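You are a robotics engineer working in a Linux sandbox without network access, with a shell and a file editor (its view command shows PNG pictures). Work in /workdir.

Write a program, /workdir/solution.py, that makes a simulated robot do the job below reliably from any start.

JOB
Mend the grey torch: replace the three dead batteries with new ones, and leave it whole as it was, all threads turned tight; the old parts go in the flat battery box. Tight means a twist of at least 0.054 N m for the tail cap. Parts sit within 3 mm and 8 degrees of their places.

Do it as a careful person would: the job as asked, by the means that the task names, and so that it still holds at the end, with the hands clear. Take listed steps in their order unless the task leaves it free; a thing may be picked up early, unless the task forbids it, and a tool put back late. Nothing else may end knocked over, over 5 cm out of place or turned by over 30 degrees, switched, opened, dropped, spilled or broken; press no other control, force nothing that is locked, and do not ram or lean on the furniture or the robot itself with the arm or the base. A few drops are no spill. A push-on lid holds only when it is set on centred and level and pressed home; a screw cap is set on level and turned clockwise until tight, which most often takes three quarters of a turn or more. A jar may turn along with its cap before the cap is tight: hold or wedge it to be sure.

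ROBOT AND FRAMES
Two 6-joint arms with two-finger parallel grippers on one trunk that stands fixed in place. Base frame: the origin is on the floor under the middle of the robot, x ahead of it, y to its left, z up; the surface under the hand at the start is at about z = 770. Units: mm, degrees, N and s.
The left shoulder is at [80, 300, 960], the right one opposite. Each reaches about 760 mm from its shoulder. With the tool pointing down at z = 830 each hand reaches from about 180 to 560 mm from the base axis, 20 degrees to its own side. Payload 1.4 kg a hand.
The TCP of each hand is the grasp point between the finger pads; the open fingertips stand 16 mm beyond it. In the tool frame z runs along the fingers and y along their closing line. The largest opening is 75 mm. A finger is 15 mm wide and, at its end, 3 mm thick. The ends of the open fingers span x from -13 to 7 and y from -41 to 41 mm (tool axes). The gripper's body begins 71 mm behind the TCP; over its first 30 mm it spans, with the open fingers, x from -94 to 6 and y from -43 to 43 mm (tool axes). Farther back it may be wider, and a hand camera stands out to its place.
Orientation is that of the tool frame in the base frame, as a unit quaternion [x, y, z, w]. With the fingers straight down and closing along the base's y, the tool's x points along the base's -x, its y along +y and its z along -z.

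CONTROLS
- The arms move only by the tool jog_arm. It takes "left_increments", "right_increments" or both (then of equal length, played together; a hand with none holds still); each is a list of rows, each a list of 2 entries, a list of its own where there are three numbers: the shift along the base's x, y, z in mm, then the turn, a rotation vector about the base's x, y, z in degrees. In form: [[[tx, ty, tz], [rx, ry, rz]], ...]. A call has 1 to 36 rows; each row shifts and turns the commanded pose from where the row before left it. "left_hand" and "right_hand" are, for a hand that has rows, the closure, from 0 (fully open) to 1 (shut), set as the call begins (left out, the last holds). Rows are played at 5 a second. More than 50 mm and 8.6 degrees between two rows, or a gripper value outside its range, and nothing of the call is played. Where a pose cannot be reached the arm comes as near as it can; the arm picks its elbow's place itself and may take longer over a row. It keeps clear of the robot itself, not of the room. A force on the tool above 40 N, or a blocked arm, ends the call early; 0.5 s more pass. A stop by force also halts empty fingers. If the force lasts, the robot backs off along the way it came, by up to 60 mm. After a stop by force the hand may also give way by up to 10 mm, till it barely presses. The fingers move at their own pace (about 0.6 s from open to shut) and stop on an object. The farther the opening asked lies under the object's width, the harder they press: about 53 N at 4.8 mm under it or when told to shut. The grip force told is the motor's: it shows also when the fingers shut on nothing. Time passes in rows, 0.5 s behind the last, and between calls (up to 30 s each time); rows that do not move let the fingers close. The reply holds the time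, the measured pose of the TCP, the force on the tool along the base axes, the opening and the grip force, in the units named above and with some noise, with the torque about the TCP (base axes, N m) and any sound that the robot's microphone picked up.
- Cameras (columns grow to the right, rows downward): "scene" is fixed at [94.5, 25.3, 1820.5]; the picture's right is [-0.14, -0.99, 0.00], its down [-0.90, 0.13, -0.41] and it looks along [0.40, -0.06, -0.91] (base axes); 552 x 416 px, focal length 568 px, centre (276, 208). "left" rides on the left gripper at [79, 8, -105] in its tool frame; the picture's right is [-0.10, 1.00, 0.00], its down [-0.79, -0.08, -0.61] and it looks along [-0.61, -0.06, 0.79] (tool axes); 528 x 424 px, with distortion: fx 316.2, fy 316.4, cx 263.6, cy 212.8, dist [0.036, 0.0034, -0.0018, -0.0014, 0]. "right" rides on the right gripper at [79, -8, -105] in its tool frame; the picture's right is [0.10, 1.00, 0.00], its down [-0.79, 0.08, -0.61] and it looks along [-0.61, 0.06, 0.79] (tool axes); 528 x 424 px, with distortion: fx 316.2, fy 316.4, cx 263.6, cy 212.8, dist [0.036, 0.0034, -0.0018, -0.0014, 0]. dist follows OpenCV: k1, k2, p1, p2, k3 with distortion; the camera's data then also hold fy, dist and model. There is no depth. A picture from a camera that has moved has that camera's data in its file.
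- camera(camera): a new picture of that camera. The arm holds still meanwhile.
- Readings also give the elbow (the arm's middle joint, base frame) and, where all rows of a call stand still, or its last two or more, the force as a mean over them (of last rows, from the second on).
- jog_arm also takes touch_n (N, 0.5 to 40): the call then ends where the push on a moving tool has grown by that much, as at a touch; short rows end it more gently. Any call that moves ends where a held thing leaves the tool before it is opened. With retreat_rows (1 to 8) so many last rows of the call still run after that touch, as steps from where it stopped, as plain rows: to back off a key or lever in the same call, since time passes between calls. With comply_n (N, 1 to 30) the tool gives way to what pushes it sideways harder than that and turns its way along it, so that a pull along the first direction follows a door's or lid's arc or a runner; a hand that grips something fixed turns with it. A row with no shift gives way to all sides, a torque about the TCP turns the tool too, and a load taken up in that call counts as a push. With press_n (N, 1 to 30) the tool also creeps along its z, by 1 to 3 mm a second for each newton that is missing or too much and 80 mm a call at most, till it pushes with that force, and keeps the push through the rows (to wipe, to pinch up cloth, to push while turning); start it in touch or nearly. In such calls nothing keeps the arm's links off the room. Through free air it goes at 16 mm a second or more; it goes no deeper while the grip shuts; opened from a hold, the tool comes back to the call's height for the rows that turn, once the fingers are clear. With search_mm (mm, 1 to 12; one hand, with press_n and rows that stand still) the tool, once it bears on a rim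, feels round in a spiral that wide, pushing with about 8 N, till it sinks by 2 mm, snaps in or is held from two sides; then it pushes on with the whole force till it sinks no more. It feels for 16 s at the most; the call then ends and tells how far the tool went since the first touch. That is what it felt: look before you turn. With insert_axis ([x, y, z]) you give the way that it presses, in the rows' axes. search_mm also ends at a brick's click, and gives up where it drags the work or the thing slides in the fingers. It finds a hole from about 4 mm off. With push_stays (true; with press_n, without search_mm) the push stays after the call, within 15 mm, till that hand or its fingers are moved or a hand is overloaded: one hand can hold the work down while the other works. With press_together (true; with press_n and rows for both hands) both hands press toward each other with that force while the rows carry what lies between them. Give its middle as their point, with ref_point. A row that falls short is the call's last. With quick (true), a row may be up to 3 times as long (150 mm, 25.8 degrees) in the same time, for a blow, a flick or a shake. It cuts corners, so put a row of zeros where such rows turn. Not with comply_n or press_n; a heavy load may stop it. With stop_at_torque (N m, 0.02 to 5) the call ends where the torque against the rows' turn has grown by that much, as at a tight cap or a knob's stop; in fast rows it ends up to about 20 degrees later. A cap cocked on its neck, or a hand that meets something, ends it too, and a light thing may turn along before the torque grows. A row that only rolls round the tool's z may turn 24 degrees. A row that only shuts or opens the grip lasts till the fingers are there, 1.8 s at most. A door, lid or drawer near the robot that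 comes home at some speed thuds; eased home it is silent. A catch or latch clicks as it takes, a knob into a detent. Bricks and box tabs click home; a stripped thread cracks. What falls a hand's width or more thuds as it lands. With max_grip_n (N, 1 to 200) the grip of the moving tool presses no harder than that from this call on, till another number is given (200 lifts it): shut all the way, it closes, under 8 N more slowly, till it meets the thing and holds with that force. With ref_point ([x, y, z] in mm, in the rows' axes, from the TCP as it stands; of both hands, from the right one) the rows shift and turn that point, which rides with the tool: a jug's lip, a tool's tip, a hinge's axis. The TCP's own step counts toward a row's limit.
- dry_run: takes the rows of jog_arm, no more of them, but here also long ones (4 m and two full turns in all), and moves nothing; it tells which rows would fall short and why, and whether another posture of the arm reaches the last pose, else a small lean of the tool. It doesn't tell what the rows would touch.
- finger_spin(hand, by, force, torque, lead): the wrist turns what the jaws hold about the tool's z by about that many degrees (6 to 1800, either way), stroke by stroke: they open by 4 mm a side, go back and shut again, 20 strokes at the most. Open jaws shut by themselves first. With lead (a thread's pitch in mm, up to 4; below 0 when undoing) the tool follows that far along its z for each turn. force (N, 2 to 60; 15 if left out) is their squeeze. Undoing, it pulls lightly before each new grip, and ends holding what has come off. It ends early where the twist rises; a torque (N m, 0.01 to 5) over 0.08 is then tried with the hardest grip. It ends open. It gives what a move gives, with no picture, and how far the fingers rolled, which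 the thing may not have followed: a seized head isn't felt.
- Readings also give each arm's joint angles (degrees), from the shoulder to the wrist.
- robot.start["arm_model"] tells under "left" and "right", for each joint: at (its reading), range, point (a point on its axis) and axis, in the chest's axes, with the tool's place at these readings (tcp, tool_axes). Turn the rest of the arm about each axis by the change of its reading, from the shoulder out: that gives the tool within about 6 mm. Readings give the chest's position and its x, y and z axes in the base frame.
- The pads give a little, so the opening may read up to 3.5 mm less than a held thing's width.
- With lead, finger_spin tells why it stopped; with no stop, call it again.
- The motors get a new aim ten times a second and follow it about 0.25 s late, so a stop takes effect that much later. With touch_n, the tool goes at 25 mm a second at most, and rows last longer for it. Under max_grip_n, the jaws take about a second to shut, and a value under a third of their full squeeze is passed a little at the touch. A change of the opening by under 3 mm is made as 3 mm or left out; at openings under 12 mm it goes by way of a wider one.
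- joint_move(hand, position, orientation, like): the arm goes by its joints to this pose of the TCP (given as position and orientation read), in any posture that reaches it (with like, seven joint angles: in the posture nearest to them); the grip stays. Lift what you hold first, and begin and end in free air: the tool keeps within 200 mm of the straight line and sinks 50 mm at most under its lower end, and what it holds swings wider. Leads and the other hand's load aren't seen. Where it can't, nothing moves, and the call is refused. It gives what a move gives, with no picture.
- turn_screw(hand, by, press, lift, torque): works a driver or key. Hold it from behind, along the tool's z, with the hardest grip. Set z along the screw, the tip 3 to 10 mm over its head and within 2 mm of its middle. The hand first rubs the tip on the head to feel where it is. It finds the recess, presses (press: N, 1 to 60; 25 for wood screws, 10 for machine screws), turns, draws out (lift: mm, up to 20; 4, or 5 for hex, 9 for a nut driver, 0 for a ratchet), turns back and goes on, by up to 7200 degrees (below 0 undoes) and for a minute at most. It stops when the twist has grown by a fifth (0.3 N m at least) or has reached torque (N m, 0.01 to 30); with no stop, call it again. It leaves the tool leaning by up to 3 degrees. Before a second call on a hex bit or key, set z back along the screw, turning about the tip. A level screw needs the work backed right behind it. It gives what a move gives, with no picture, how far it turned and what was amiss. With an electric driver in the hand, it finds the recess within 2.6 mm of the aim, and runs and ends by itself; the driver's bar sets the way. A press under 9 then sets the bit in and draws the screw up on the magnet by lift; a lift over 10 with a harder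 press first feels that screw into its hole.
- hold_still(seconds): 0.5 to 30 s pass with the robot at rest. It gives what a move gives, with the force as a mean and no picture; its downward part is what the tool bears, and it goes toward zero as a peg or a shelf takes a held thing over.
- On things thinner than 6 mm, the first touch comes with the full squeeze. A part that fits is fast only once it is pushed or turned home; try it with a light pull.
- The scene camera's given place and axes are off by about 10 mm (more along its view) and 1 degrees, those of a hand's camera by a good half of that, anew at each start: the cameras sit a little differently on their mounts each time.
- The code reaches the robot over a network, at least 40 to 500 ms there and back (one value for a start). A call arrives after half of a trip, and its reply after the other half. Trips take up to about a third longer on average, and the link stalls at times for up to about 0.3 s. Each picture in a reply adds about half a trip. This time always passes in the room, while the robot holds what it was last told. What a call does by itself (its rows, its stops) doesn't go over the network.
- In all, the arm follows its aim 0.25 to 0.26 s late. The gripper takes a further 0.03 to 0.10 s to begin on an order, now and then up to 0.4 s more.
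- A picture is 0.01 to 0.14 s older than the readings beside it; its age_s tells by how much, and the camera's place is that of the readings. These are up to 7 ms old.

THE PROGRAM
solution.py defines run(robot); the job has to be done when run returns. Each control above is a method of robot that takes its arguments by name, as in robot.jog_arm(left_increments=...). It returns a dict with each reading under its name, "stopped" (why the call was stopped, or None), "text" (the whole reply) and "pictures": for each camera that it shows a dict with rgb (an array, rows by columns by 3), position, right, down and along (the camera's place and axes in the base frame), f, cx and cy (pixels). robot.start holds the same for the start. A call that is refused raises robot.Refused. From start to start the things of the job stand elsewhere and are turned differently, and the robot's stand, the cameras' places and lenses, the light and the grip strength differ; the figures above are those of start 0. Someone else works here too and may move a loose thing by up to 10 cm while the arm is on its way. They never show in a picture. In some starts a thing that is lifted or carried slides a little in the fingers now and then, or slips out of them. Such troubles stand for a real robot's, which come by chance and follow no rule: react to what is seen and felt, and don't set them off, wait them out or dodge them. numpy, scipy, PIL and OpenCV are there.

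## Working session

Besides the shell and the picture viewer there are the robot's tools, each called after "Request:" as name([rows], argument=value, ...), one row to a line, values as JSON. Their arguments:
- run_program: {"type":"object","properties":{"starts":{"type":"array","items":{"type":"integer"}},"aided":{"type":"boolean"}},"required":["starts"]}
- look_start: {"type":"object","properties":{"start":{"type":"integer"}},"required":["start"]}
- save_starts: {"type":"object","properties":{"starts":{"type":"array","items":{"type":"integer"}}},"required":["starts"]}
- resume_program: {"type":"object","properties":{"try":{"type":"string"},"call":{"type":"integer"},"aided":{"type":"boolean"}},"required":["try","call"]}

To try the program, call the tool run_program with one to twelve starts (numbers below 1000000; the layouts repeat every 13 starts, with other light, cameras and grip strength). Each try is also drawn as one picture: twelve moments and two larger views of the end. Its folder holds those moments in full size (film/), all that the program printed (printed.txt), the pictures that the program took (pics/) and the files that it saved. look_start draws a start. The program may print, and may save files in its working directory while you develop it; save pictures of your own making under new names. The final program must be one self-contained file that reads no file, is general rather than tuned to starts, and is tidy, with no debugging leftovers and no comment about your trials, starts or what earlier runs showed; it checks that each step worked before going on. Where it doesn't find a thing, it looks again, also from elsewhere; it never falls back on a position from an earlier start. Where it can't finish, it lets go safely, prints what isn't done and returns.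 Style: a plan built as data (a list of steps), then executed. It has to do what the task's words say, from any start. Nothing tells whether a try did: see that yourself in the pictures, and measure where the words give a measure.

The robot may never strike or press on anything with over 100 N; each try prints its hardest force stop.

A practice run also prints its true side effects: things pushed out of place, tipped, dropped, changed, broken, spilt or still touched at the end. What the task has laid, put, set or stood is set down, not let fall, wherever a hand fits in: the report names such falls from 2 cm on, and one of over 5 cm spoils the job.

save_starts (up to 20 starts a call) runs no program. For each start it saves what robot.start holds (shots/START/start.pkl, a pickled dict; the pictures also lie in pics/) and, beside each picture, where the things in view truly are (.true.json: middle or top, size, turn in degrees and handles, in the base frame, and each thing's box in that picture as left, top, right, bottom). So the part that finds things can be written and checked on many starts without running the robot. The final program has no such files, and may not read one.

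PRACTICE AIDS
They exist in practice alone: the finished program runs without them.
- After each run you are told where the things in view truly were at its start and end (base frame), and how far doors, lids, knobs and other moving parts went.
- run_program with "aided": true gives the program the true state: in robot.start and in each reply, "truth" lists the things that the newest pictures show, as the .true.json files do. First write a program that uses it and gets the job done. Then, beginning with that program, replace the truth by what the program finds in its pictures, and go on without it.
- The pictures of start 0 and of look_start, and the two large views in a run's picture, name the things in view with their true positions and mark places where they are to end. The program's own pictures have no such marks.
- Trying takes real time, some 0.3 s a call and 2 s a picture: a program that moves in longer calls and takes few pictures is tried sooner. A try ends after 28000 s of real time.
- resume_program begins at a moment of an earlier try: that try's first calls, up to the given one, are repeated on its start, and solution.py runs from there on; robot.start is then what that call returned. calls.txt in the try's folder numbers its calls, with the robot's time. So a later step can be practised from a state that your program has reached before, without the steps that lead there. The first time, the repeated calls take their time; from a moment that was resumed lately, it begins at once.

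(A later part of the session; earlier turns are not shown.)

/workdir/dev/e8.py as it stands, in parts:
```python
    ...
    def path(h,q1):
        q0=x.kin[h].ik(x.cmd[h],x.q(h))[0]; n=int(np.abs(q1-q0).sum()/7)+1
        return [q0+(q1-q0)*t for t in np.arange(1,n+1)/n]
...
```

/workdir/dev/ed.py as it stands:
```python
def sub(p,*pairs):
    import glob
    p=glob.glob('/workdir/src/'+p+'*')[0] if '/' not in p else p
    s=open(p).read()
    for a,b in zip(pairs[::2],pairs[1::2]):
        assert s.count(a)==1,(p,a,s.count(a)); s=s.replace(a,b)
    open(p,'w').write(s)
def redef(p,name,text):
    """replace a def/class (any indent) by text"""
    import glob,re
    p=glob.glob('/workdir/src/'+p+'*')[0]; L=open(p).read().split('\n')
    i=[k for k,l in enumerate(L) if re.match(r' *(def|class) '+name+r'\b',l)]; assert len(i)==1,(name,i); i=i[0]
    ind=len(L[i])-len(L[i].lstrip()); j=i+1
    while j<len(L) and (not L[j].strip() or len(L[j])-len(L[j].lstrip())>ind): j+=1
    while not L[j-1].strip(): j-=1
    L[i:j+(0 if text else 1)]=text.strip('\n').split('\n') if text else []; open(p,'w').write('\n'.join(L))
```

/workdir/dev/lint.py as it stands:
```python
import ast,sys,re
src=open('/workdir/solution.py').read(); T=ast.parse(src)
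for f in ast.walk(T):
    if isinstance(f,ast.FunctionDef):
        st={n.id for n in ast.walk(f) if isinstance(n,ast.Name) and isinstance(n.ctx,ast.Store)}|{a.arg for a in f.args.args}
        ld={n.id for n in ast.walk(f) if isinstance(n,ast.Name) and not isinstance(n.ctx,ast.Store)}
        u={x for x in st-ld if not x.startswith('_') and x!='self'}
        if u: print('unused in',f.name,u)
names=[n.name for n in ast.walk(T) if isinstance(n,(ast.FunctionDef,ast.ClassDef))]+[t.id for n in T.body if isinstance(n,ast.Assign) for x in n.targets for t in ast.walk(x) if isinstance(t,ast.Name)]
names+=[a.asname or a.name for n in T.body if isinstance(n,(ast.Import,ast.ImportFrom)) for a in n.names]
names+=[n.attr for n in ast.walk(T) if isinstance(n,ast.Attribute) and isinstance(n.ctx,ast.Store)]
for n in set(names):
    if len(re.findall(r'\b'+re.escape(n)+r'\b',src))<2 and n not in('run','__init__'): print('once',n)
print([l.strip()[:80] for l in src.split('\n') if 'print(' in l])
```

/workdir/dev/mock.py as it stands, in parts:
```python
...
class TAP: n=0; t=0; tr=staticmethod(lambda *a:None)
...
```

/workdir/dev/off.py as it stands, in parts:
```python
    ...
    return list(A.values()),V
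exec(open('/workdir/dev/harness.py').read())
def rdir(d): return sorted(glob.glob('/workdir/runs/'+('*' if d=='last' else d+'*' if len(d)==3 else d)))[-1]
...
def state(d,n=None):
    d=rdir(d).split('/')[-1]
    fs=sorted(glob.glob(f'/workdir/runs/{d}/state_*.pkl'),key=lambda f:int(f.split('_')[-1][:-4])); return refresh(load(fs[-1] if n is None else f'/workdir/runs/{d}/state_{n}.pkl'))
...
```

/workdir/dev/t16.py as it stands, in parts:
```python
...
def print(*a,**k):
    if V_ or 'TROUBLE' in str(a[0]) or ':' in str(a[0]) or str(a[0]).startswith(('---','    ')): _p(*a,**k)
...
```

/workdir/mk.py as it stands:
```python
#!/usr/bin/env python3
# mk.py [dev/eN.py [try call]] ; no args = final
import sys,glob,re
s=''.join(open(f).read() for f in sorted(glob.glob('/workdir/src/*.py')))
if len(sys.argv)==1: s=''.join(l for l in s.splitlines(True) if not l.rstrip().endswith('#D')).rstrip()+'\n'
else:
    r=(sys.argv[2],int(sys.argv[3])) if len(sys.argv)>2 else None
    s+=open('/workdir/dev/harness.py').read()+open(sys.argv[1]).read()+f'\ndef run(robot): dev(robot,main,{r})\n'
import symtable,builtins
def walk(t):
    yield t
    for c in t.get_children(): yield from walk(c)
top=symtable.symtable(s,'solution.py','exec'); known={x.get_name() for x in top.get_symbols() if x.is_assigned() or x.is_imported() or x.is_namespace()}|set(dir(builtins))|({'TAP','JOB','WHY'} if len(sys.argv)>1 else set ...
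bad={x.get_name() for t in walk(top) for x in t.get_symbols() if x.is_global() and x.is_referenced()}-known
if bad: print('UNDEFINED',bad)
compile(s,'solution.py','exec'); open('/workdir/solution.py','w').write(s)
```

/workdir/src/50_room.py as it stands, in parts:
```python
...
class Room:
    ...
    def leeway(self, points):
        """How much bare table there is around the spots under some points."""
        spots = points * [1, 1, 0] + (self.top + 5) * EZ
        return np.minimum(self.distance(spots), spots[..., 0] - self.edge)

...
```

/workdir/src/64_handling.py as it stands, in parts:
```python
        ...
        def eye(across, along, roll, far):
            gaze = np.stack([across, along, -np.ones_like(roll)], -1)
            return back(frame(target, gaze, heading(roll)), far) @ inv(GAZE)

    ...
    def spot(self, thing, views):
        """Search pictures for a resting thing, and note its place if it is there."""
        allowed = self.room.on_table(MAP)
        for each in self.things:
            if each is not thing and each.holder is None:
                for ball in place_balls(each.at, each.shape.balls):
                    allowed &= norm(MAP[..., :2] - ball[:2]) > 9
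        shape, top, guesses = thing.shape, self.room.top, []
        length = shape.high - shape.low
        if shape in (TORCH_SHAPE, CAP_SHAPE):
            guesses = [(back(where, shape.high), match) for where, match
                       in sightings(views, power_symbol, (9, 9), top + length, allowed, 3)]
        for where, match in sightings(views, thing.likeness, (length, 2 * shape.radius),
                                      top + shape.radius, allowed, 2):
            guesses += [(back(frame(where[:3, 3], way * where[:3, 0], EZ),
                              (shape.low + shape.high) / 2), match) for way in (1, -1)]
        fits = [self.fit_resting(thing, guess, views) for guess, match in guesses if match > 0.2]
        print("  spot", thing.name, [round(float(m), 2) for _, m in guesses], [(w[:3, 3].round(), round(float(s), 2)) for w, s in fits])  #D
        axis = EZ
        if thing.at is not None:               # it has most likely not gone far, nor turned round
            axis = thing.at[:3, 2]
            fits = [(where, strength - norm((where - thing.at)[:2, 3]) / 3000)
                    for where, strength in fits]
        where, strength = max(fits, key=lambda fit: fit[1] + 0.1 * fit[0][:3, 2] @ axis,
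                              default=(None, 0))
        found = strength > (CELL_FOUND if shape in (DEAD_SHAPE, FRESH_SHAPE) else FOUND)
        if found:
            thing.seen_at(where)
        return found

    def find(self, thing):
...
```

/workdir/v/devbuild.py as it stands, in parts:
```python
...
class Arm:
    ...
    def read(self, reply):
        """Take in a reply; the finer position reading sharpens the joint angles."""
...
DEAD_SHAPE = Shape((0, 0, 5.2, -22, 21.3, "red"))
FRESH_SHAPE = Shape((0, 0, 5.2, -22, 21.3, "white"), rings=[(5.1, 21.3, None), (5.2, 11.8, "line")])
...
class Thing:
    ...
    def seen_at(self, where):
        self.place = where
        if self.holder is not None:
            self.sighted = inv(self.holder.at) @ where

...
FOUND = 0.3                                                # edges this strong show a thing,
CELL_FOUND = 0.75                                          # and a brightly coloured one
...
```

```bash
cd /workdir; grep -v "choose look\|choose make\|spot carrier\|feel" runs/056_start102/log.txt | cut -c1-150 | head -190
```

```text
  choose pick up the carrier [-0.03  0.48] 0.56
  measure 978 l carrier [ 0.4 -0.2 -0.2 10.  -0.4 -0.7] 0.78 turn 10+-6 err 1
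  measure 980 l carrier [ 0.3  0.6  0.   0.  -0.6 -0.2] 0.8 turn 0+-4 err 1
  measure 982 l carrier [ 0.4 -0.6 -0.2 -0.   0.3 -0.2] 0.77 turn 0+-3 err 1
  unsettled 992 [ 2.1  -1.24 -0.29  0.06 -0.15  0.24]
  miss 992 [ 2.1 -1.2 -0.3] [-1.1  0.2  0.8]
  grip 993 carrier 20.2
== mark 994 t=1826 stall test 22:44 162 MB
  choose set down the carrier [ 286.64  268.52  -16.8  -122.94   -0.02    0.54] 1.07
  measure 996 l carrier [-0.5 -0.7 -0.1 -2.7 -4.2  0.4] 0.81 turn 5+-7 err 0
  measure 1006 l carrier [-0.2 -1.5 -2.4 -0.1  0.1  0.1] 0.88 turn 0+-6 err -4
  choose pick up the carrier [-1.82  0.23] 1.59
  measure 1009 l carrier [ 1.6 -0.7  1.3  1.2  2.2 -0. ] 0.82 turn -2+-5 err -1
  measure 1011 l carrier [ 0.5  0.3  0.7 -0.2  0.2  0.3] 0.8 turn 0+-5 err -2
  measure 1013 l carrier [-0.4 -0.7  0.1  1.   2.3 -0.4] 0.81 turn -2+-3 err 1
  miss 1014 [-0.2  0.5  0.1] [ 0.5 -1.2 -0.7]
  grip 1015 carrier 19.7
  choose pick up the torch [-8.66  0.07] 0.93
  measure 1020 r torch [-0.1 -1.3 -0.8 -0.1 -0.3 -0. ] 0.75
  measure 1023 r torch [-0.8  0.8 -0.2 -0.   0.   0.2] 0.75
  measure 1025 r torch [ 0.1  0.1  0.1 -0.3 -1.5  0.1] 0.75
  miss 1029 [-0.4  0.3 -0.7] [-0.7 -0.8  0.2]
  grip 1030 torch 28.1
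  measure 1032 l carrier [-1.2  0.9  0.   0.5  5.  -0.9] 0.77 turn -5+-10 err 12
  choose put in the carrier [385.03  70.06 858.56 -34.65  42.    16.1  -42.57   0.74] 1.4
  measure 1037 r torch [-0.4  0.4 -0.5 -0.1  0.   0.1] 0.59
  measure 1039 l torch [ 1.  -0.7  0.9  0.6  1.3  0.2] 0.75
  measure 1043 l torch [-0.4  0.1 -0.1  0.3 -0.  -0.3] 0.7
  measure 1045 l carrier [ 1.2  0.2 -0.3  5.9 -6.8 12.1] 0.92 turn 15+-9 err -2
  measure 1045 l torch [ 0.  -0.   0.1 -0.1 -0.2 -0.1] 0.7
  measure 1045 r carrier [ 0.5 -1.1  0.9 -2.4  2.3 -3.8] 0.55 turn -5+-9 err 3
  measure 1045 r torch [-0.5  0.9 -0.9 -0.8 -1.   0. ] 0.54
  both [-3.7 -2.1 16.4] [-4.5 -2.5 16.7] [-4.9 -0.9 19.3] [-5.1 -0.7 18. ]
  down 1049 [ 5.9  0.9 -3.3]
  down 1055 [ 7.7  1.5 -2. ]
  ran 1070 2 7 [ 13.4  -0.  -23.6]
  sunk 1072 [ 12.9   0.8 -20.3]
    T rel battery carrier [ 2.3  2.6 49.7]
  measure 1076 r torch [-0.6  0.3 -1.1  0.4  0.  -0.3] 0.61
  contact 1076 -0.105691195
    T rel battery carrier [-0.9  0.3 14.5]
  measure 1082 r torch [ 0.4 -0.3 -0.6  0.3 -0.5  0.5] 0.69
  measure 1084 l torch [ 1.3  0.8  0.8 -1.7 -1.  -0.4] 0.62
  contact 1084 -0.14973968
    T rel battery carrier [-0.7  1.5 14. ]
  choose take out the carrier [267.18 101.9  941.79   7.84   3.85  81.29 -49.02   0.34] 3.05
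  measure 1125 r torch [ 0.1  0.9  1.4  0.2 -0.1 -3. ] 0.75
  measure 1128 l torch [ 1.3 -0.1  0.1 -0.  -0.1  0.6] 0.52
  measure 1130 l torch [ 0.6  0.5 -0.5  0.2 -0.5 -2. ] 0.64
  measure 1132 l torch [-0.6  0.5 -0.8  0.1 -0.3 -1.6] 0.64
  tilt 1135 [  1.04 -12.17  -2.71   2.06   0.44  -1.23]
  tilt 1138 [ 0.4  -6.07 -0.34  0.84 -0.13 -0.95]
  tilt 1140 [ 2.18 -2.92 -1.18  0.35  0.55 -0.77]
  tilt 1142 [ 1.85  0.34 -0.62  0.37  0.1  -0.53]
  tilt 1143 [-2.88 -0.34  1.08 -0.83 -0.18 -0.42]
  tilt 1145 [ 0.42  0.88  2.04 -0.16 -0.54  0.13]
  tilt 1146 [ 1.21 -1.82  0.43  0.5  -0.03 -0.38]
  measure 1148 l torch [-1.  -0.2  0.1 -0.3  0.7  3.3] 0.44
  grip 1155 carrier 21.1
  drawn 1156 [ 1.1 -1.8 38.3]
  measure 1157 l carrier [ -3.1   2.6  -0.3 -47.7   7.1  -8.9] 0.5 turn -48+-15 err -10
  choose set down the carrier [ 304.6    49.7   -20.   -154.88   -0.03    0.65] 0.7
  measure 1160 l carrier [-0.5 -0.7 -0.4 -4.  -3.3  0.4] 0.59 turn 5+-5 err 5
  unsettled 1166 [-1.07  1.1  -3.77 -0.25  0.03 -0.11]
  measure 1171 l carrier [ 0.8  1.4 -1.  -2.6 -0.3  0.4] 0.56 turn 2+-17 err -2
put the carrier back: the carrier was in the torch the wrong way round
  TROUBLE 1171 ['carry_out', 'put_carrier_back']
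  choose pick up the carrier [9.95 0.14] 2.12
  measure 1178 l carrier [ 6.7  1.7 -0.8 -2.  -1.5 -0.7] 0.63 turn 2+-7 err -4
  measure 1181 l carrier [ 1.   0.4  0.2  0.1 -0.2 -0. ] 0.7 turn 0+-5 err -4
  measure 1183 l carrier [-0.6 -0.8 -2.  -0.   0.1  0. ] 0.73 turn 0+-6 err -4
  miss 1188 [ 0.4 -1.1  0.1] [-1.5  1.9  0. ]
  grip 1189 carrier 19.7
  measure 1191 l carrier [-0.6  0.2  0.1  9.1  4.2 -0.6] 0.73 turn -10+-7 err 6
  choose put in the carrier [391.03 100.12 859.24 -32.63  43.81  14.83 -47.85   0.75] 1.83
  measure 1197 r torch [-0.   1.4  0.6 -0.6 -1.7 -0.4] 0.58
  measure 1199 l torch [ 0.9 -1.1  0.9  0.   0.4  0.2] 0.72
  measure 1202 l torch [-0.9  0.4 -0.8  0.3  1.1  0.3] 0.84
  measure 1204 l carrier [-0.9 -0.2  0.6 -2.7  2.4 -3.6] 0.67 turn -5+-5 err 7
  measure 1204 l torch [ 0.1 -0.  -0.  -0.  -0.1 -0. ] 0.84
  measure 1204 r carrier [-0.  -3.  -0.3  1.2  1.2 -2.9] 0.58 turn -2+-7 err 10
  measure 1204 r torch [-0.3  0.7 -0.4 -0.2 -1.3 -0.5] 0.51
  both [-4.4 -1.3 15. ] [-3.3 -0.5 14.9] [-4.2  1.6 16.6] [-3.8  1.5 15.9]
  down 1208 [ 7.3  1.7 -3.1]
  down 1212 [ 8.   1.1 -3.2]
  ran 1227 2 7 [ 15.6  -2.6 -26.6]
  sunk 1229 [ 14.5  -2.8 -24.4]
    T rel battery carrier [ 0.5  1.6 45.9]
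  measure 1233 r torch [-0.6 -0.  -0.1 -0.1 -0.5 -0.2] 0.66
  contact 1233 0.4393499
    T rel battery carrier [-1.1  0.4 15.1]
== mark 1233 t=2295 put the carrier back 22:57 183 MB
  choose pick up the tail cap [-179.63    0.71] 0.58
  measure 1236 l tail cap [-0.4  0.3  0.2 -0.   0.   0. ] 0.65
  measure 1238 l tail cap [ 0.2  0.3  0.1 -0.  -0.   0. ] 0.62
  measure 1240 l tail cap [ 0.7 -0.1 -0.2  0.  -0.  -0. ] 0.59
  miss 1244 [0.5 0.3 0.2] [-0.9  0.9 -1.7]
  grip 1245 tail cap 28.1
  choose turn the cap [373.28  85.21 850.   124.88  42.75 -11.33  31.9    0.51] 1.84
  measure 1253 r torch [ 0.8 -0.8 -0.9 -0.1 -0.1  0.1] 0.74
  measure 1254 l tail cap [-0.3 -0.  -0.6  0.  -1.4  0. ] 0.41
  measure 1256 l torch [ 0.5 -1.3  0.2 -2.1 -1.3 -0.2] 0.47
  measure 1260 l torch [ 0.3 -0.1  0.5 -0.  -0.1  0. ] 0.61
  measure 1263 l tail cap [ 0.  -0.   0.   0.5 -0.5  0.7] 0.57
  measure 1263 l torch [-0.1  0.3  0.1  0.1  0.1  0. ] 0.61
  measure 1263 r tail cap [ 1.4 -0.  -0.4  2.  -0.3  1.9] 0.63
  measure 1263 r torch [-0.6  0.9 -1.   2.   1.3  0.1] 0.72
  both [-2.8  3.3 13.6] [-2.7  3.3 13.3] [-2.7  4.6 12.4] [-3.   4.5 12.2]
  down 1268 [ 8.1 -2.7  1.2]
  down 1271 [ 7.4 -1.5  0.3]
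  down 1277 [ 7.4 -1.4  0.7]
  down 1280 [ 7.2 -0.8  0.5]
    T rel tail cap [-0.2  0.5 47.4]
  lip 1305 [ 1.4 -0.8 -2.7]
  lip 1306 [ 0.2 -0.5 -2.5]
  lip 1307 [ 1.1 -0.5 -2.6]
  lip 1308 [ 1.6 -0.1 -3.1]
    T rel tail cap [-0.1  0.1 46.6]
  pull 1311 0 0.7 28.1
  pull 1312 5 3.2 28.1
  pull 1313 9 5.0 28.1
  choose turn the cap [355.99  43.76 864.52 117.22  37.74  -3.1   -0.28   0.71] 1.28
  measure 1321 r torch [-0.9  1.3  0.8  0.3  0.2  0. ] 0.67
  measure 1324 l torch [-0.9 -2.1 -0.4  1.5  0.7  0.1] 0.4
  measure 1327 l torch [ 1.   1.6  1.1 -1.1 -0.4 -0.1] 0.35
  grip 1331 tail cap 27.8
  measure 1342 l torch [-0.1 -0.1 -0.1 -0.6  0.1 -0.5] 0.37
  grip 1346 tail cap 28.1
  measure 1357 l torch [-0.3 -0.6 -1.3  0.2 -0.4  0.6] 0.4
  grip 1362 tail cap 27.8
  measure 1373 l torch [-0.  -0.2  0.1 -0.1 -0.2  0.2] 0.44
  grip 1376 tail cap 27.8
  twists [0.01 0.03 0.04 0.05 0.05 0.06 0.06 0.07 0.03 0.02 0.04 0.05 0.03 0.04 0.06 0.11 0.03 0.07 0.07 0.06 0.05 0.06 0.1  0.1  0.04 0.07 0.04 0.16 
The tail cap stops at a twist of 0.41 N m.
== mark 1384 t=2559 screw the tail cap tight 23:08 183 MB
  choose hand over the torch [277.57  58.45 901.72 136.53  42.93 -10.55  58.6    0.5 ] 1.72
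  measure 1387 r torch [ 0.8 -0.  -0.8  0.   0.3 -0.2] 0.55
  measure 1390 l torch [ 1.   2.  -1.3  1.2  0.3  0.7] 0.44
  measure 1392 l torch [-0.  -1.2  1.7 -1.2 -1.2 -0.1] 0.6
  measure 1394 l torch [-0.5 -0.7  0.   0.1  1.1 -0.6] 0.59
  grip 1399 torch 28.1
  measure 1403 l torch [ 0.  -0.1  0.1  0.1 -0.2  0.2] 0.62
  choose hold the torch aside [286.11 400.   870.   -72.66] 1.72
== mark 1404 t=2594 free the right hand 23:09 226 MB
box [ 504.  -160.   809.5] 0.7566390984934181 [ 502.61 -160.12  808.4 ] 0.5091248445022741
== mark 1411 t=2608 find the flat battery box 23:10 226 MB
  choose pick up the dead cell [-3.71  0.51] 4.9
  measure 1415 r dead cell [-1.   0.3  0.2 -0.  -0.  -0. ] -0.03
box dead cell 1: the dead cell is not where it should be
  TROUBLE 1415 ['carry_out', 'box_cell', 'hold', 'pick', 'close_in', 'measure']
  spot dead cell [0.41, 0.41, 0.35, 0.35] [(array([368., 146., 773.]), 0.69), (array([367., 146., 773.]), 0.69), (array([379., 146., 773.]), 0.4), (ar
  spot dead cell [0.36, 0.36, 0.34, 0.34] [(array([368., 146., 774.]), 0.66), (array([367., 146., 774.]), 0.66), (array([288., 191., 774.]), 0.6), (ar
  spot dead cell [0.64, 0.64, 0.5, 0.5] [(array([ 265., -101.,  772.]), 0.26), (array([ 265., -102.,  772.]), 0.26), (array([383.,  39., 773.]), 0.88)
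  choose pick up the dead cell [0.02 0.  ] 3.72
  measure 1443 r dead cell [ 0.6 -1.  -0.2 -0.   0.3 -1.6] 0.81
  measure 1445 r dead cell [-1.   0.4 -0.6 -0.   0.2 -0.9] 0.66
  measure 1447 r dead cell [-0.3 -0.3 -0.4 -0.   0.3 -1.1] 0.51
  miss 1450 [ 0.3 -0.1  0.6] [1.6 3.1 0.5]
  grip 1451 dead cell 9.1
  measure 1453 r dead cell [-0.  0.  0. -0. -0. -0.] 0.0
  choose reach into the box [ -0.1  -11.74  -4.19 -19.28] 1.96
  room [10.5  2.6]
  measure 1455 r dead cell [ 0.  0.  0. -0.  0.  0.] 0.0
  box 1455 [-2.1  0.3 -0.7  0.  -0.3 -0.2] 0.590922260046076
  measure 1457 r dead cell [-0.  0.  0. -0.  0.  0.] 0.0
  box 1457 [ 0.8  0.   0.2  0.2  0.1 -0.4] 0.5597073319217727
  boxed 1468 [0.97, 0.88, 0.0]
    T dead battery [295.0, 192.0, 775.0] yaw 53.0 tilt 100 [769.0, 781.0] 
    T dead battery [494.0, -127.0, 779.0] yaw 14.0 tilt 60 [772.0, 786.0] 
    T dead battery [374.0, 146.0, 775.0] yaw 179.0 tilt 11 [769.0, 781.0] 
    T flat battery box [505.0, -161.0, 791.0] yaw -85.0 tilt 0 [770.0, 812.0] 
== mark 1468 t=2728 box dead cell 1 23:16 725 MB
  choose pick up the dead cell [-0.04  0.51] 1.89
  measure 1471 r dead cell [-0.1 -0.   0.   0.   0.  -0.2] 0.01
box dead cell 2: the dead cell is not where it should be
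  TROUBLE 1471 ['carry_out', 'box_cell', 'hold', 'pick', 'close_in', 'measure']
  spot dead cell [0.56, 0.56, 0.5, 0.5] [(array([ 263., -118.,  772.]), 0.36), (array([ 262., -119.,  772.]), 0.36), (array([260., -96., 773.]), 0.23)
  spot dead cell [0.38, 0.38, 0.37, 0.37] [(array([368., 146., 774.]), 0.74), (array([367., 146., 774.]), 0.74), (array([379., 146., 774.]), 0.47), (a
  spot dead cell [0.48, 0.48, 0.43, 0.43] [(array([ 248., -116.,  773.]), 0.2), (array([ 248., -116.,  773.]), 0.21), (array([291., 190., 773.]), 0.68
  spot dead cell [0.65, 0.65, 0.41, 0.41] [(array([260., -96., 773.]), 0.22), (array([261., -96., 773.]), 0.22), (array([ 514., -121.,  773.]), 0.22),
  spot dead cell [0.23, 0.23, 0.21, 0.21] [(array([371., 149., 773.]), 0.32), (array([370., 149., 773.]), 0.32), (array([382., 149., 772.]), 0.34), (a
box dead cell 2: the dead cell is not where it should be
  TROUBLE 1510 ['carry_out', 'recover', 'find', 'find']
  spot dead cell [0.62, 0.62, 0.4, 0.4] [(array([ 265., -101.,  772.]), 0.24), (array([ 265., -101.,  772.]), 0.24), (array([369., 147., 772.]), 0.87)
  choose pick up the dead cell [-0.01  0.08] 3.35
  measure 1524 r dead cell [ 0.2 -0.5 -0.1 -0.   0.2 -1.3] 0.86
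  measure 1526 r dead cell [-0.6 -0.3 -0.2  0.   0.2 -0.3] 0.77
  measure 1529 r dead cell [ 0.2  0.1  0.1  0.   0.2 -0.6] 0.51
  miss 1532 [-0.   0.1  0.6] [1.8 4.6 0.3]
  grip 1533 dead cell 9.1
```

```bash
cd /workdir; grep -H "spot dead cell\|spot new cell" runs/0[45]*/log.txt | sed 's/array//g; s/runs\///; s/\/log.txt//; s/  */ /g' | python3 -c "
import sys,re
for l in sys.stdin:
    run=l.split(':')[0]; kind=l.split()[2]
    f=re.findall(r'\(\(\[(.*?)\]\), (-?[\d.]+)\)',l)
    print(run,kind,[(tuple(int(float(x)) for x in p.split(',')[:2]),float(s)) for p,s in f[::2]])
" | head -120
```

```text
044_start13 new [((462, -109), 0.08), ((381, -195), 0.53)]
044_start13 new [((506, -317), 0.27), ((380, -243), 0.19)]
044_start13 new [((592, 138), 1.0), ((600, 15), 0.57)]
044_start17 new [((352, 15), 1.62), ((344, -129), 0.31)]
044_start25 new [((195, 122), 0.14), ((303, -133), 0.24)]
044_start25 new [((261, 208), 0.06), ((461, 218), 0.3)]
044_start25 new [((252, 105), 0.05), ((403, 90), 0.24)]
044_start25 new [((354, -242), 0.31), ((367, -39), 1.77)]
044_start25 new [((365, -131), 0.15), ((195, 130), 0.13)]
044_start25 new [((465, 212), 0.5), ((229, 194), 0.04)]
047_start41 dead [((276, 136), 1.18), ((354, -16), 1.05)]
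047_start49 new [((376, -28), 0.43), ((467, -161), 0.22)]
047_start51 new [((319, 440), 1.46), ((417, 511), 0.45)]
049_start52 dead [((435, 47), 1.06), ((429, -30), 0.98)]
049_start53 dead [((385, 119), 0.93), ((331, 181), 0.82)]
049_start54 new [((340, 55), 1.25), ((360, -144), 0.25)]
049_start62 dead [((338, 51), 0.95), ((328, 52), 0.78)]
049_start62 dead [((374, 167), 1.05), ((386, 171), 0.55)]
050_start65 dead [((431, 55), 1.15), ((413, 98), 1.03)]
051_start85 dead [((393, 88), 1.07), ((364, 163), 0.98)]
051_start85 dead [((245, -101), 0.45), ((516, -105), 0.31)]
051_start85 dead []
051_start85 dead [((263, -100), 0.24), ((515, -106), 0.35)]
051_start85 dead [((501, -73), 0.48), ((261, -108), 0.2)]
051_start85 dead []
051_start85 dead [((246, -102), 0.34), ((262, -101), 0.37)]
051_start85 dead []
051_start85 dead [((264, -99), 0.23), ((515, -107), 0.36)]
051_start85 dead [((501, -73), 0.47), ((522, -61), 0.19)]
051_start85 dead []
051_start85 dead [((247, -102), 0.37), ((264, -103), 0.34)]
051_start85 dead [((507, -128), 0.27)]
051_start85 dead [((264, -101), 0.23), ((515, -107), 0.44)]
051_start85 dead [((252, -111), 0.22), ((501, -73), 0.48)]
051_start85 dead []
051_start85 dead [((239, -100), 0.34), ((259, -102), 0.37)]
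051_start85 dead [((514, -121), 0.21)]
051_start85 dead [((516, -106), 0.38), ((258, -97), 0.22)]
051_start85 dead [((257, -111), 0.17), ((502, -74), 0.33)]
051_start85 dead []
051_start85 dead [((261, -107), 0.27), ((515, -121), 0.14)]
051_start85 dead []
051_start85 dead [((260, -116), 0.31), ((256, -94), 0.2)]
051_start85 dead [((501, -72), 0.59), ((536, -123), 0.47)]
051_start85 dead []
051_start85 dead [((514, -107), 0.32), ((376, -290), 0.36)]
051_start85 dead [((498, -130), 0.15), ((491, -182), 0.3)]
051_start85 dead [((256, -94), 0.19), ((259, -116), 0.34)]
051_start85 dead [((501, -73), 0.55), ((536, -123), 0.5)]
051_start85 dead []
051_start85 dead [((254, -111), 0.23), ((515, -113), 0.23)]
051_start85 dead [((509, -125), 0.17)]
051_start85 dead [((264, -101), 0.27), ((515, -106), 0.43)]
051_start85 dead [((256, -108), 0.22), ((392, -252), 0.23)]
051_start85 dead []
051_start85 dead [((261, -116), 0.32), ((256, -97), 0.43)]
051_start85 dead []
051_start85 dead [((258, -96), 0.22), ((515, -107), 0.41)]
051_start85 dead [((502, -73), 0.47), ((391, -368), 0.32)]
051_start85 dead []
051_start88 dead [((455, 107), 1.2), ((490, 67), 1.03)]
052_start91 dead [((435, 70), 1.06), ((418, -30), 0.95)]
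052_start92 new [((386, 57), 1.34), ((385, 68), 0.72)]
052_start92 new [((351, 51), 1.32), ((350, 62), 0.74)]
052_start92 dead [((327, 33), 1.09), ((328, 175), 0.77)]
056_start102 dead [((368, 146), 0.69), ((379, 146), 0.4)]
056_start102 dead [((368, 146), 0.66), ((288, 191), 0.6)]
056_start102 dead [((265, -101), 0.26), ((383, 39), 0.88)]
056_start102 dead [((263, -118), 0.36), ((260, -96), 0.23)]
056_start102 dead [((368, 146), 0.74), ((379, 146), 0.47)]
056_start102 dead [((248, -116), 0.2), ((291, 190), 0.68)]
056_start102 dead [((260, -96), 0.22), ((514, -121), 0.22)]
056_start102 dead [((371, 149), 0.32), ((382, 149), 0.34)]
056_start102 dead [((265, -101), 0.24), ((369, 147), 0.87)]
```

```bash
cd /workdir && python3 - <<'EOF'
import sys; sys.path.insert(0,'/workdir/dev')
from ed import *
sub('64','''                              default=(None, 0))
        found = strength > (CELL_FOUND if shape in (DEAD_SHAPE, FRESH_SHAPE) else FOUND)
        if found:
            thing.seen_at(where)
        return found
''','''                              default=(np.eye(4), 0))
        least = CELL_FOUND if shape in (DEAD_SHAPE, FRESH_SHAPE) else FOUND
        if shape is DEAD_SHAPE and self.room.leeway(where[:3, 3]) > 15:
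            least *= 0.7                       # only the clutter holds other red things
        if strength > least:
            thing.seen_at(where)
        return strength > least
''')
EOF
cat > dev/t117.py <<'EOF'
exec(open('/workdir/dev/off.py').read())
import re
for run in ('051_start85','056_start102','049_start62','052_start92','047_start41','049_start53','050_start65'):
    J=state(run); out=set()
    for l in open(f'/workdir/runs/{run}/log.txt'):
        if 'spot dead' in l:
            for p,s in re.findall(r'array\(\[(.*?)\]\), (-?[\d.]+)\)',l)[::2]:
                p=np.array(p.split(','),float)
                if float(s)>0.42: out.add((int(p[0]),int(p[1]),float(s),int(J.room.leeway(p))))
    print(run,sorted(out))
print(J.room.leeway(np.eye(4)[:3,3]))
EOF
python3 dev/t117.py; tail -45 runs/056_start102/log.txt | grep -v "choose look" | cut -c1-170 | head -30
```

```text
051_start85 [(245, -101, 0.45, -39), (256, -97, 0.43, -39), (364, 163, 0.98, 50), (393, 88, 1.07, 72), (501, -73, 0.47, -39), (501, -73, 0.48, -39), (501, -73, 0.55, -39), (501, -72, 0.59, -39), (502, -73, 0.47, -39), (515, -107, 0.44, -39), (515, -106, 0.43, -39), (536, -123, 0.47, -6), (536, -123, 0.5, -6)]
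056_start102 [(288, 191, 0.6, 60), (291, 190, 0.68, 57), (368, 146, 0.66, 50), (368, 146, 0.69, 50), (368, 146, 0.74, 50), (369, 147, 0.87, 49), (379, 146, 0.47, 50), (383, 39, 0.88, 63)]
049_start62 [(328, 52, 0.78, 52), (338, 51, 0.95, 62), (374, 167, 1.05, 62), (386, 171, 0.55, 50)]
052_start92 [(327, 33, 1.09, 99), (328, 175, 0.77, 60)]
047_start41 [(276, 136, 1.18, 54), (354, -16, 1.05, 60)]
049_start53 [(331, 181, 0.82, 57), (385, 119, 0.93, 56)]
050_start65 [(413, 98, 1.03, 59), (431, 55, 1.15, 49)]
-324.0
  measure 1559 r dead cell [-0.6 -0.4 -0.   0.  -0.  -0.3] -0.0
box dead cell 3: the dead cell is not where it should be
  TROUBLE 1559 ['carry_out', 'box_cell', 'hold', 'pick', 'close_in', 'measure']
Traceback (most recent call last):
  File "solution.py", line 2760, in dev
    try: main(JOB)
         ~~~~^^^^^
  File "solution.py", line 2774, in main
    whole(j)
    ~~~~~^^^
  File "solution.py", line 2737, in whole
    if not carry_out(j,*st): print('FAILED',st[0]); return
           ~~~~~~~~~^^^^^^^
  File "solution.py", line 2641, in carry_out
    job.recover(trouble)
    ~~~~~~~~~~~^^^^^^^^^
  File "solution.py", line 1949, in recover
    self.find(thing)
    ~~~~~~~~~^^^^^^^
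  File "solution.py", line 2042, in find
    super().find(thing)
    ~~~~~~~~~~~~^^^^^^^
  File "solution.py", line 1626, in find
    views = self.scan(arm, place)
  File "solution.py", line 1581, in scan
    return [self.look_at(arm, target, heading(outward + side, -68), distance)
            ~~~~~~~~~~~~^^^^^^^^^^^^^^^^^^^^^^^^^^^^^^^^^^^^^^^^^^^^^^^^^^^^^
  File "solution.py", line 1573, in look_at
    return arm.look()
           ~~~~~~~~^^
```

```bash
cd /workdir && ./mk.py && python3 dev/lint.py && cp solution.py final_057.py && rm -rf src_057 && cp -r src src_057 && awk 'length>100' solution.py | wc -l && grep -c "#D\|TAP" solution.py; diff final_053.py solution.py; (timeout 300 python3 dev/t16.py 2 > v/m1.txt 2>&1 & timeout 300 python3 dev/t97.py 0 2 > v/m2.txt 2>&1; wait); tail -n 4 v/m1.txt v/m2.txt | cut -c1-160; cmp solution.py final_057.py
```

```text
unused in reddish {'light'}
unused in bright_red {'yellow', 'light'}
unused in olive {'yellow'}
unused in power_symbol {'yellow'}
['print(f"The tail cap stops at a twist of {twists[-1]:.2f} N m.")', 'print(f"{name}: {trouble}")', 'print("Not done:", "; ".join(name for name, _, _ in plan))', 'print("The torch is mended, and its dead cells are in the flat battery box.")']
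0
0
1167c1167,1168
<     def before_card(self, points):
---
>     def on_table(self, points):
>         """Which points lie over the table, and neither behind the card nor over the box."""
1170c1171,1173
<         return (np.abs(across) > CARD[0] / 2) | (behind < -CARD[1] / 2)
---
>         over_box = self.box is not None and BOX_SHAPE.inset(carry(inv(self.box), spots)) > -3
>         return (((np.abs(across) > CARD[0] / 2) | (behind < -CARD[1] / 2))
>                 & (spots[..., 0] > self.edge) & np.logical_not(over_box))
1578c1581
<         allowed = (MAP[..., 0] > self.room.edge) & self.room.before_card(MAP)
---
>         allowed = self.room.on_table(MAP)
1581c1584,1585
<                 allowed &= norm((MAP - each.at[:3, 3])[..., :2]) > 9
---
>                 for ball in place_balls(each.at, each.shape.balls):
>                     allowed &= norm(MAP[..., :2] - ball[:2]) > 9
1598,1600c1602,1606
<                               default=(None, 0))
<         found = strength > (CELL_FOUND if shape in (DEAD_SHAPE, FRESH_SHAPE) else FOUND)
<         if found:
---
>                               default=(np.eye(4), 0))
>         least = CELL_FOUND if shape in (DEAD_SHAPE, FRESH_SHAPE) else FOUND
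>         if shape is DEAD_SHAPE and self.room.leeway(where[:3, 3]) > 15:
>             least *= 0.7                       # only the clutter holds other red things
>         if strength > least:
1602c1608
<         return found
---
>         return strength > least
1729a1736,1738
>         def miss():
>             return norm((goal() - arm.at)[:3, 3])
> 
1734,1735c1743,1748
<         if norm((goal() - arm.at)[:3, 3]) > 6:
<             raise Trouble(f"the {arm.side} hand does not get to the {thing.name}")
---
>         if miss() > 6:                                              # the tips may be on the table
>             arm.back_off(12)
>             thing.place = raised(thing.place, thing.shape.radius / 4)
>             arm.go(goal(), grasp.within, pace=3)
>             if miss() > 3:
>                 raise Trouble(f"the {arm.side} hand does not get to the {thing.name}")
2379,2380c2392,2393
<         torch = self.torch
<         if self.carrier in self.things:
---
>         torch, carrier = self.torch, self.carrier
>         if carrier in self.things:
2387,2389c2400,2404
<         if contact(self.left, 12) < 0.12:
<             self.find(self.carrier)
<             self.things.append(self.carrier)
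---
>         if contact(self.left, 12) > 0.12:
>             return
>         with suppress(Lost):
>             self.find(carrier)
>             self.things.append(carrier)
2391a2407,2410
>         self.take_out_carrier()
>         carrier.grip = carrier.sighted = carrier.grip @ END_OVER_END
>         self.put_down(self.left)
>         raise Trouble("the carrier was in the torch the wrong way round")
2518a2538,2554
>         self.check_boxed(cell, berth)
> 
>     def check_boxed(self, cell, berth):
>         """See that a cell lies in the box or, if its place there is hidden, not beside it."""
>         def shows(view):
>             view.loads.append((BOX_SHAPE, box))
>             guesses = [box @ placed(*berth[:2], HEAP[0][2, 3], berth[2] + off, 0)
>                        for off in (0, -15, 15)]
>             return any(self.fit_resting(cell, guess, [view], 5)[1] > FOUND for guess in guesses)
> 
>         box = self.room.box
>         if not shows(self.right.look()):
>             views = self.scan(self.right, box[:3, 3])
>             if (not any(map(shows, views)) and self.spot(cell, views)
>                     and norm((cell.at - box)[:2, 3]) < 110):
>                 self.things.append(cell)
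>                 raise Trouble("a dead cell has fallen beside the box")
==> v/m1.txt <==
--- 2 176.0
36.9 1118 613 200 torch off [-0.  1.  3.]

==> v/m2.txt <==
      [('left', array([  52.,   29.,  104.,   48.,   90., -118.]), np.float64(0.0))] room [38.3]
pull out dead cell 3: there is no room or reach to pick up the carrier
  TROUBLE 348 ['carry_out', 'pull_cell', 'present_slot', 'hold', 'pick', 'choose_grip', 'choose']
END 1 1251 [-0.  1.  3.]
```

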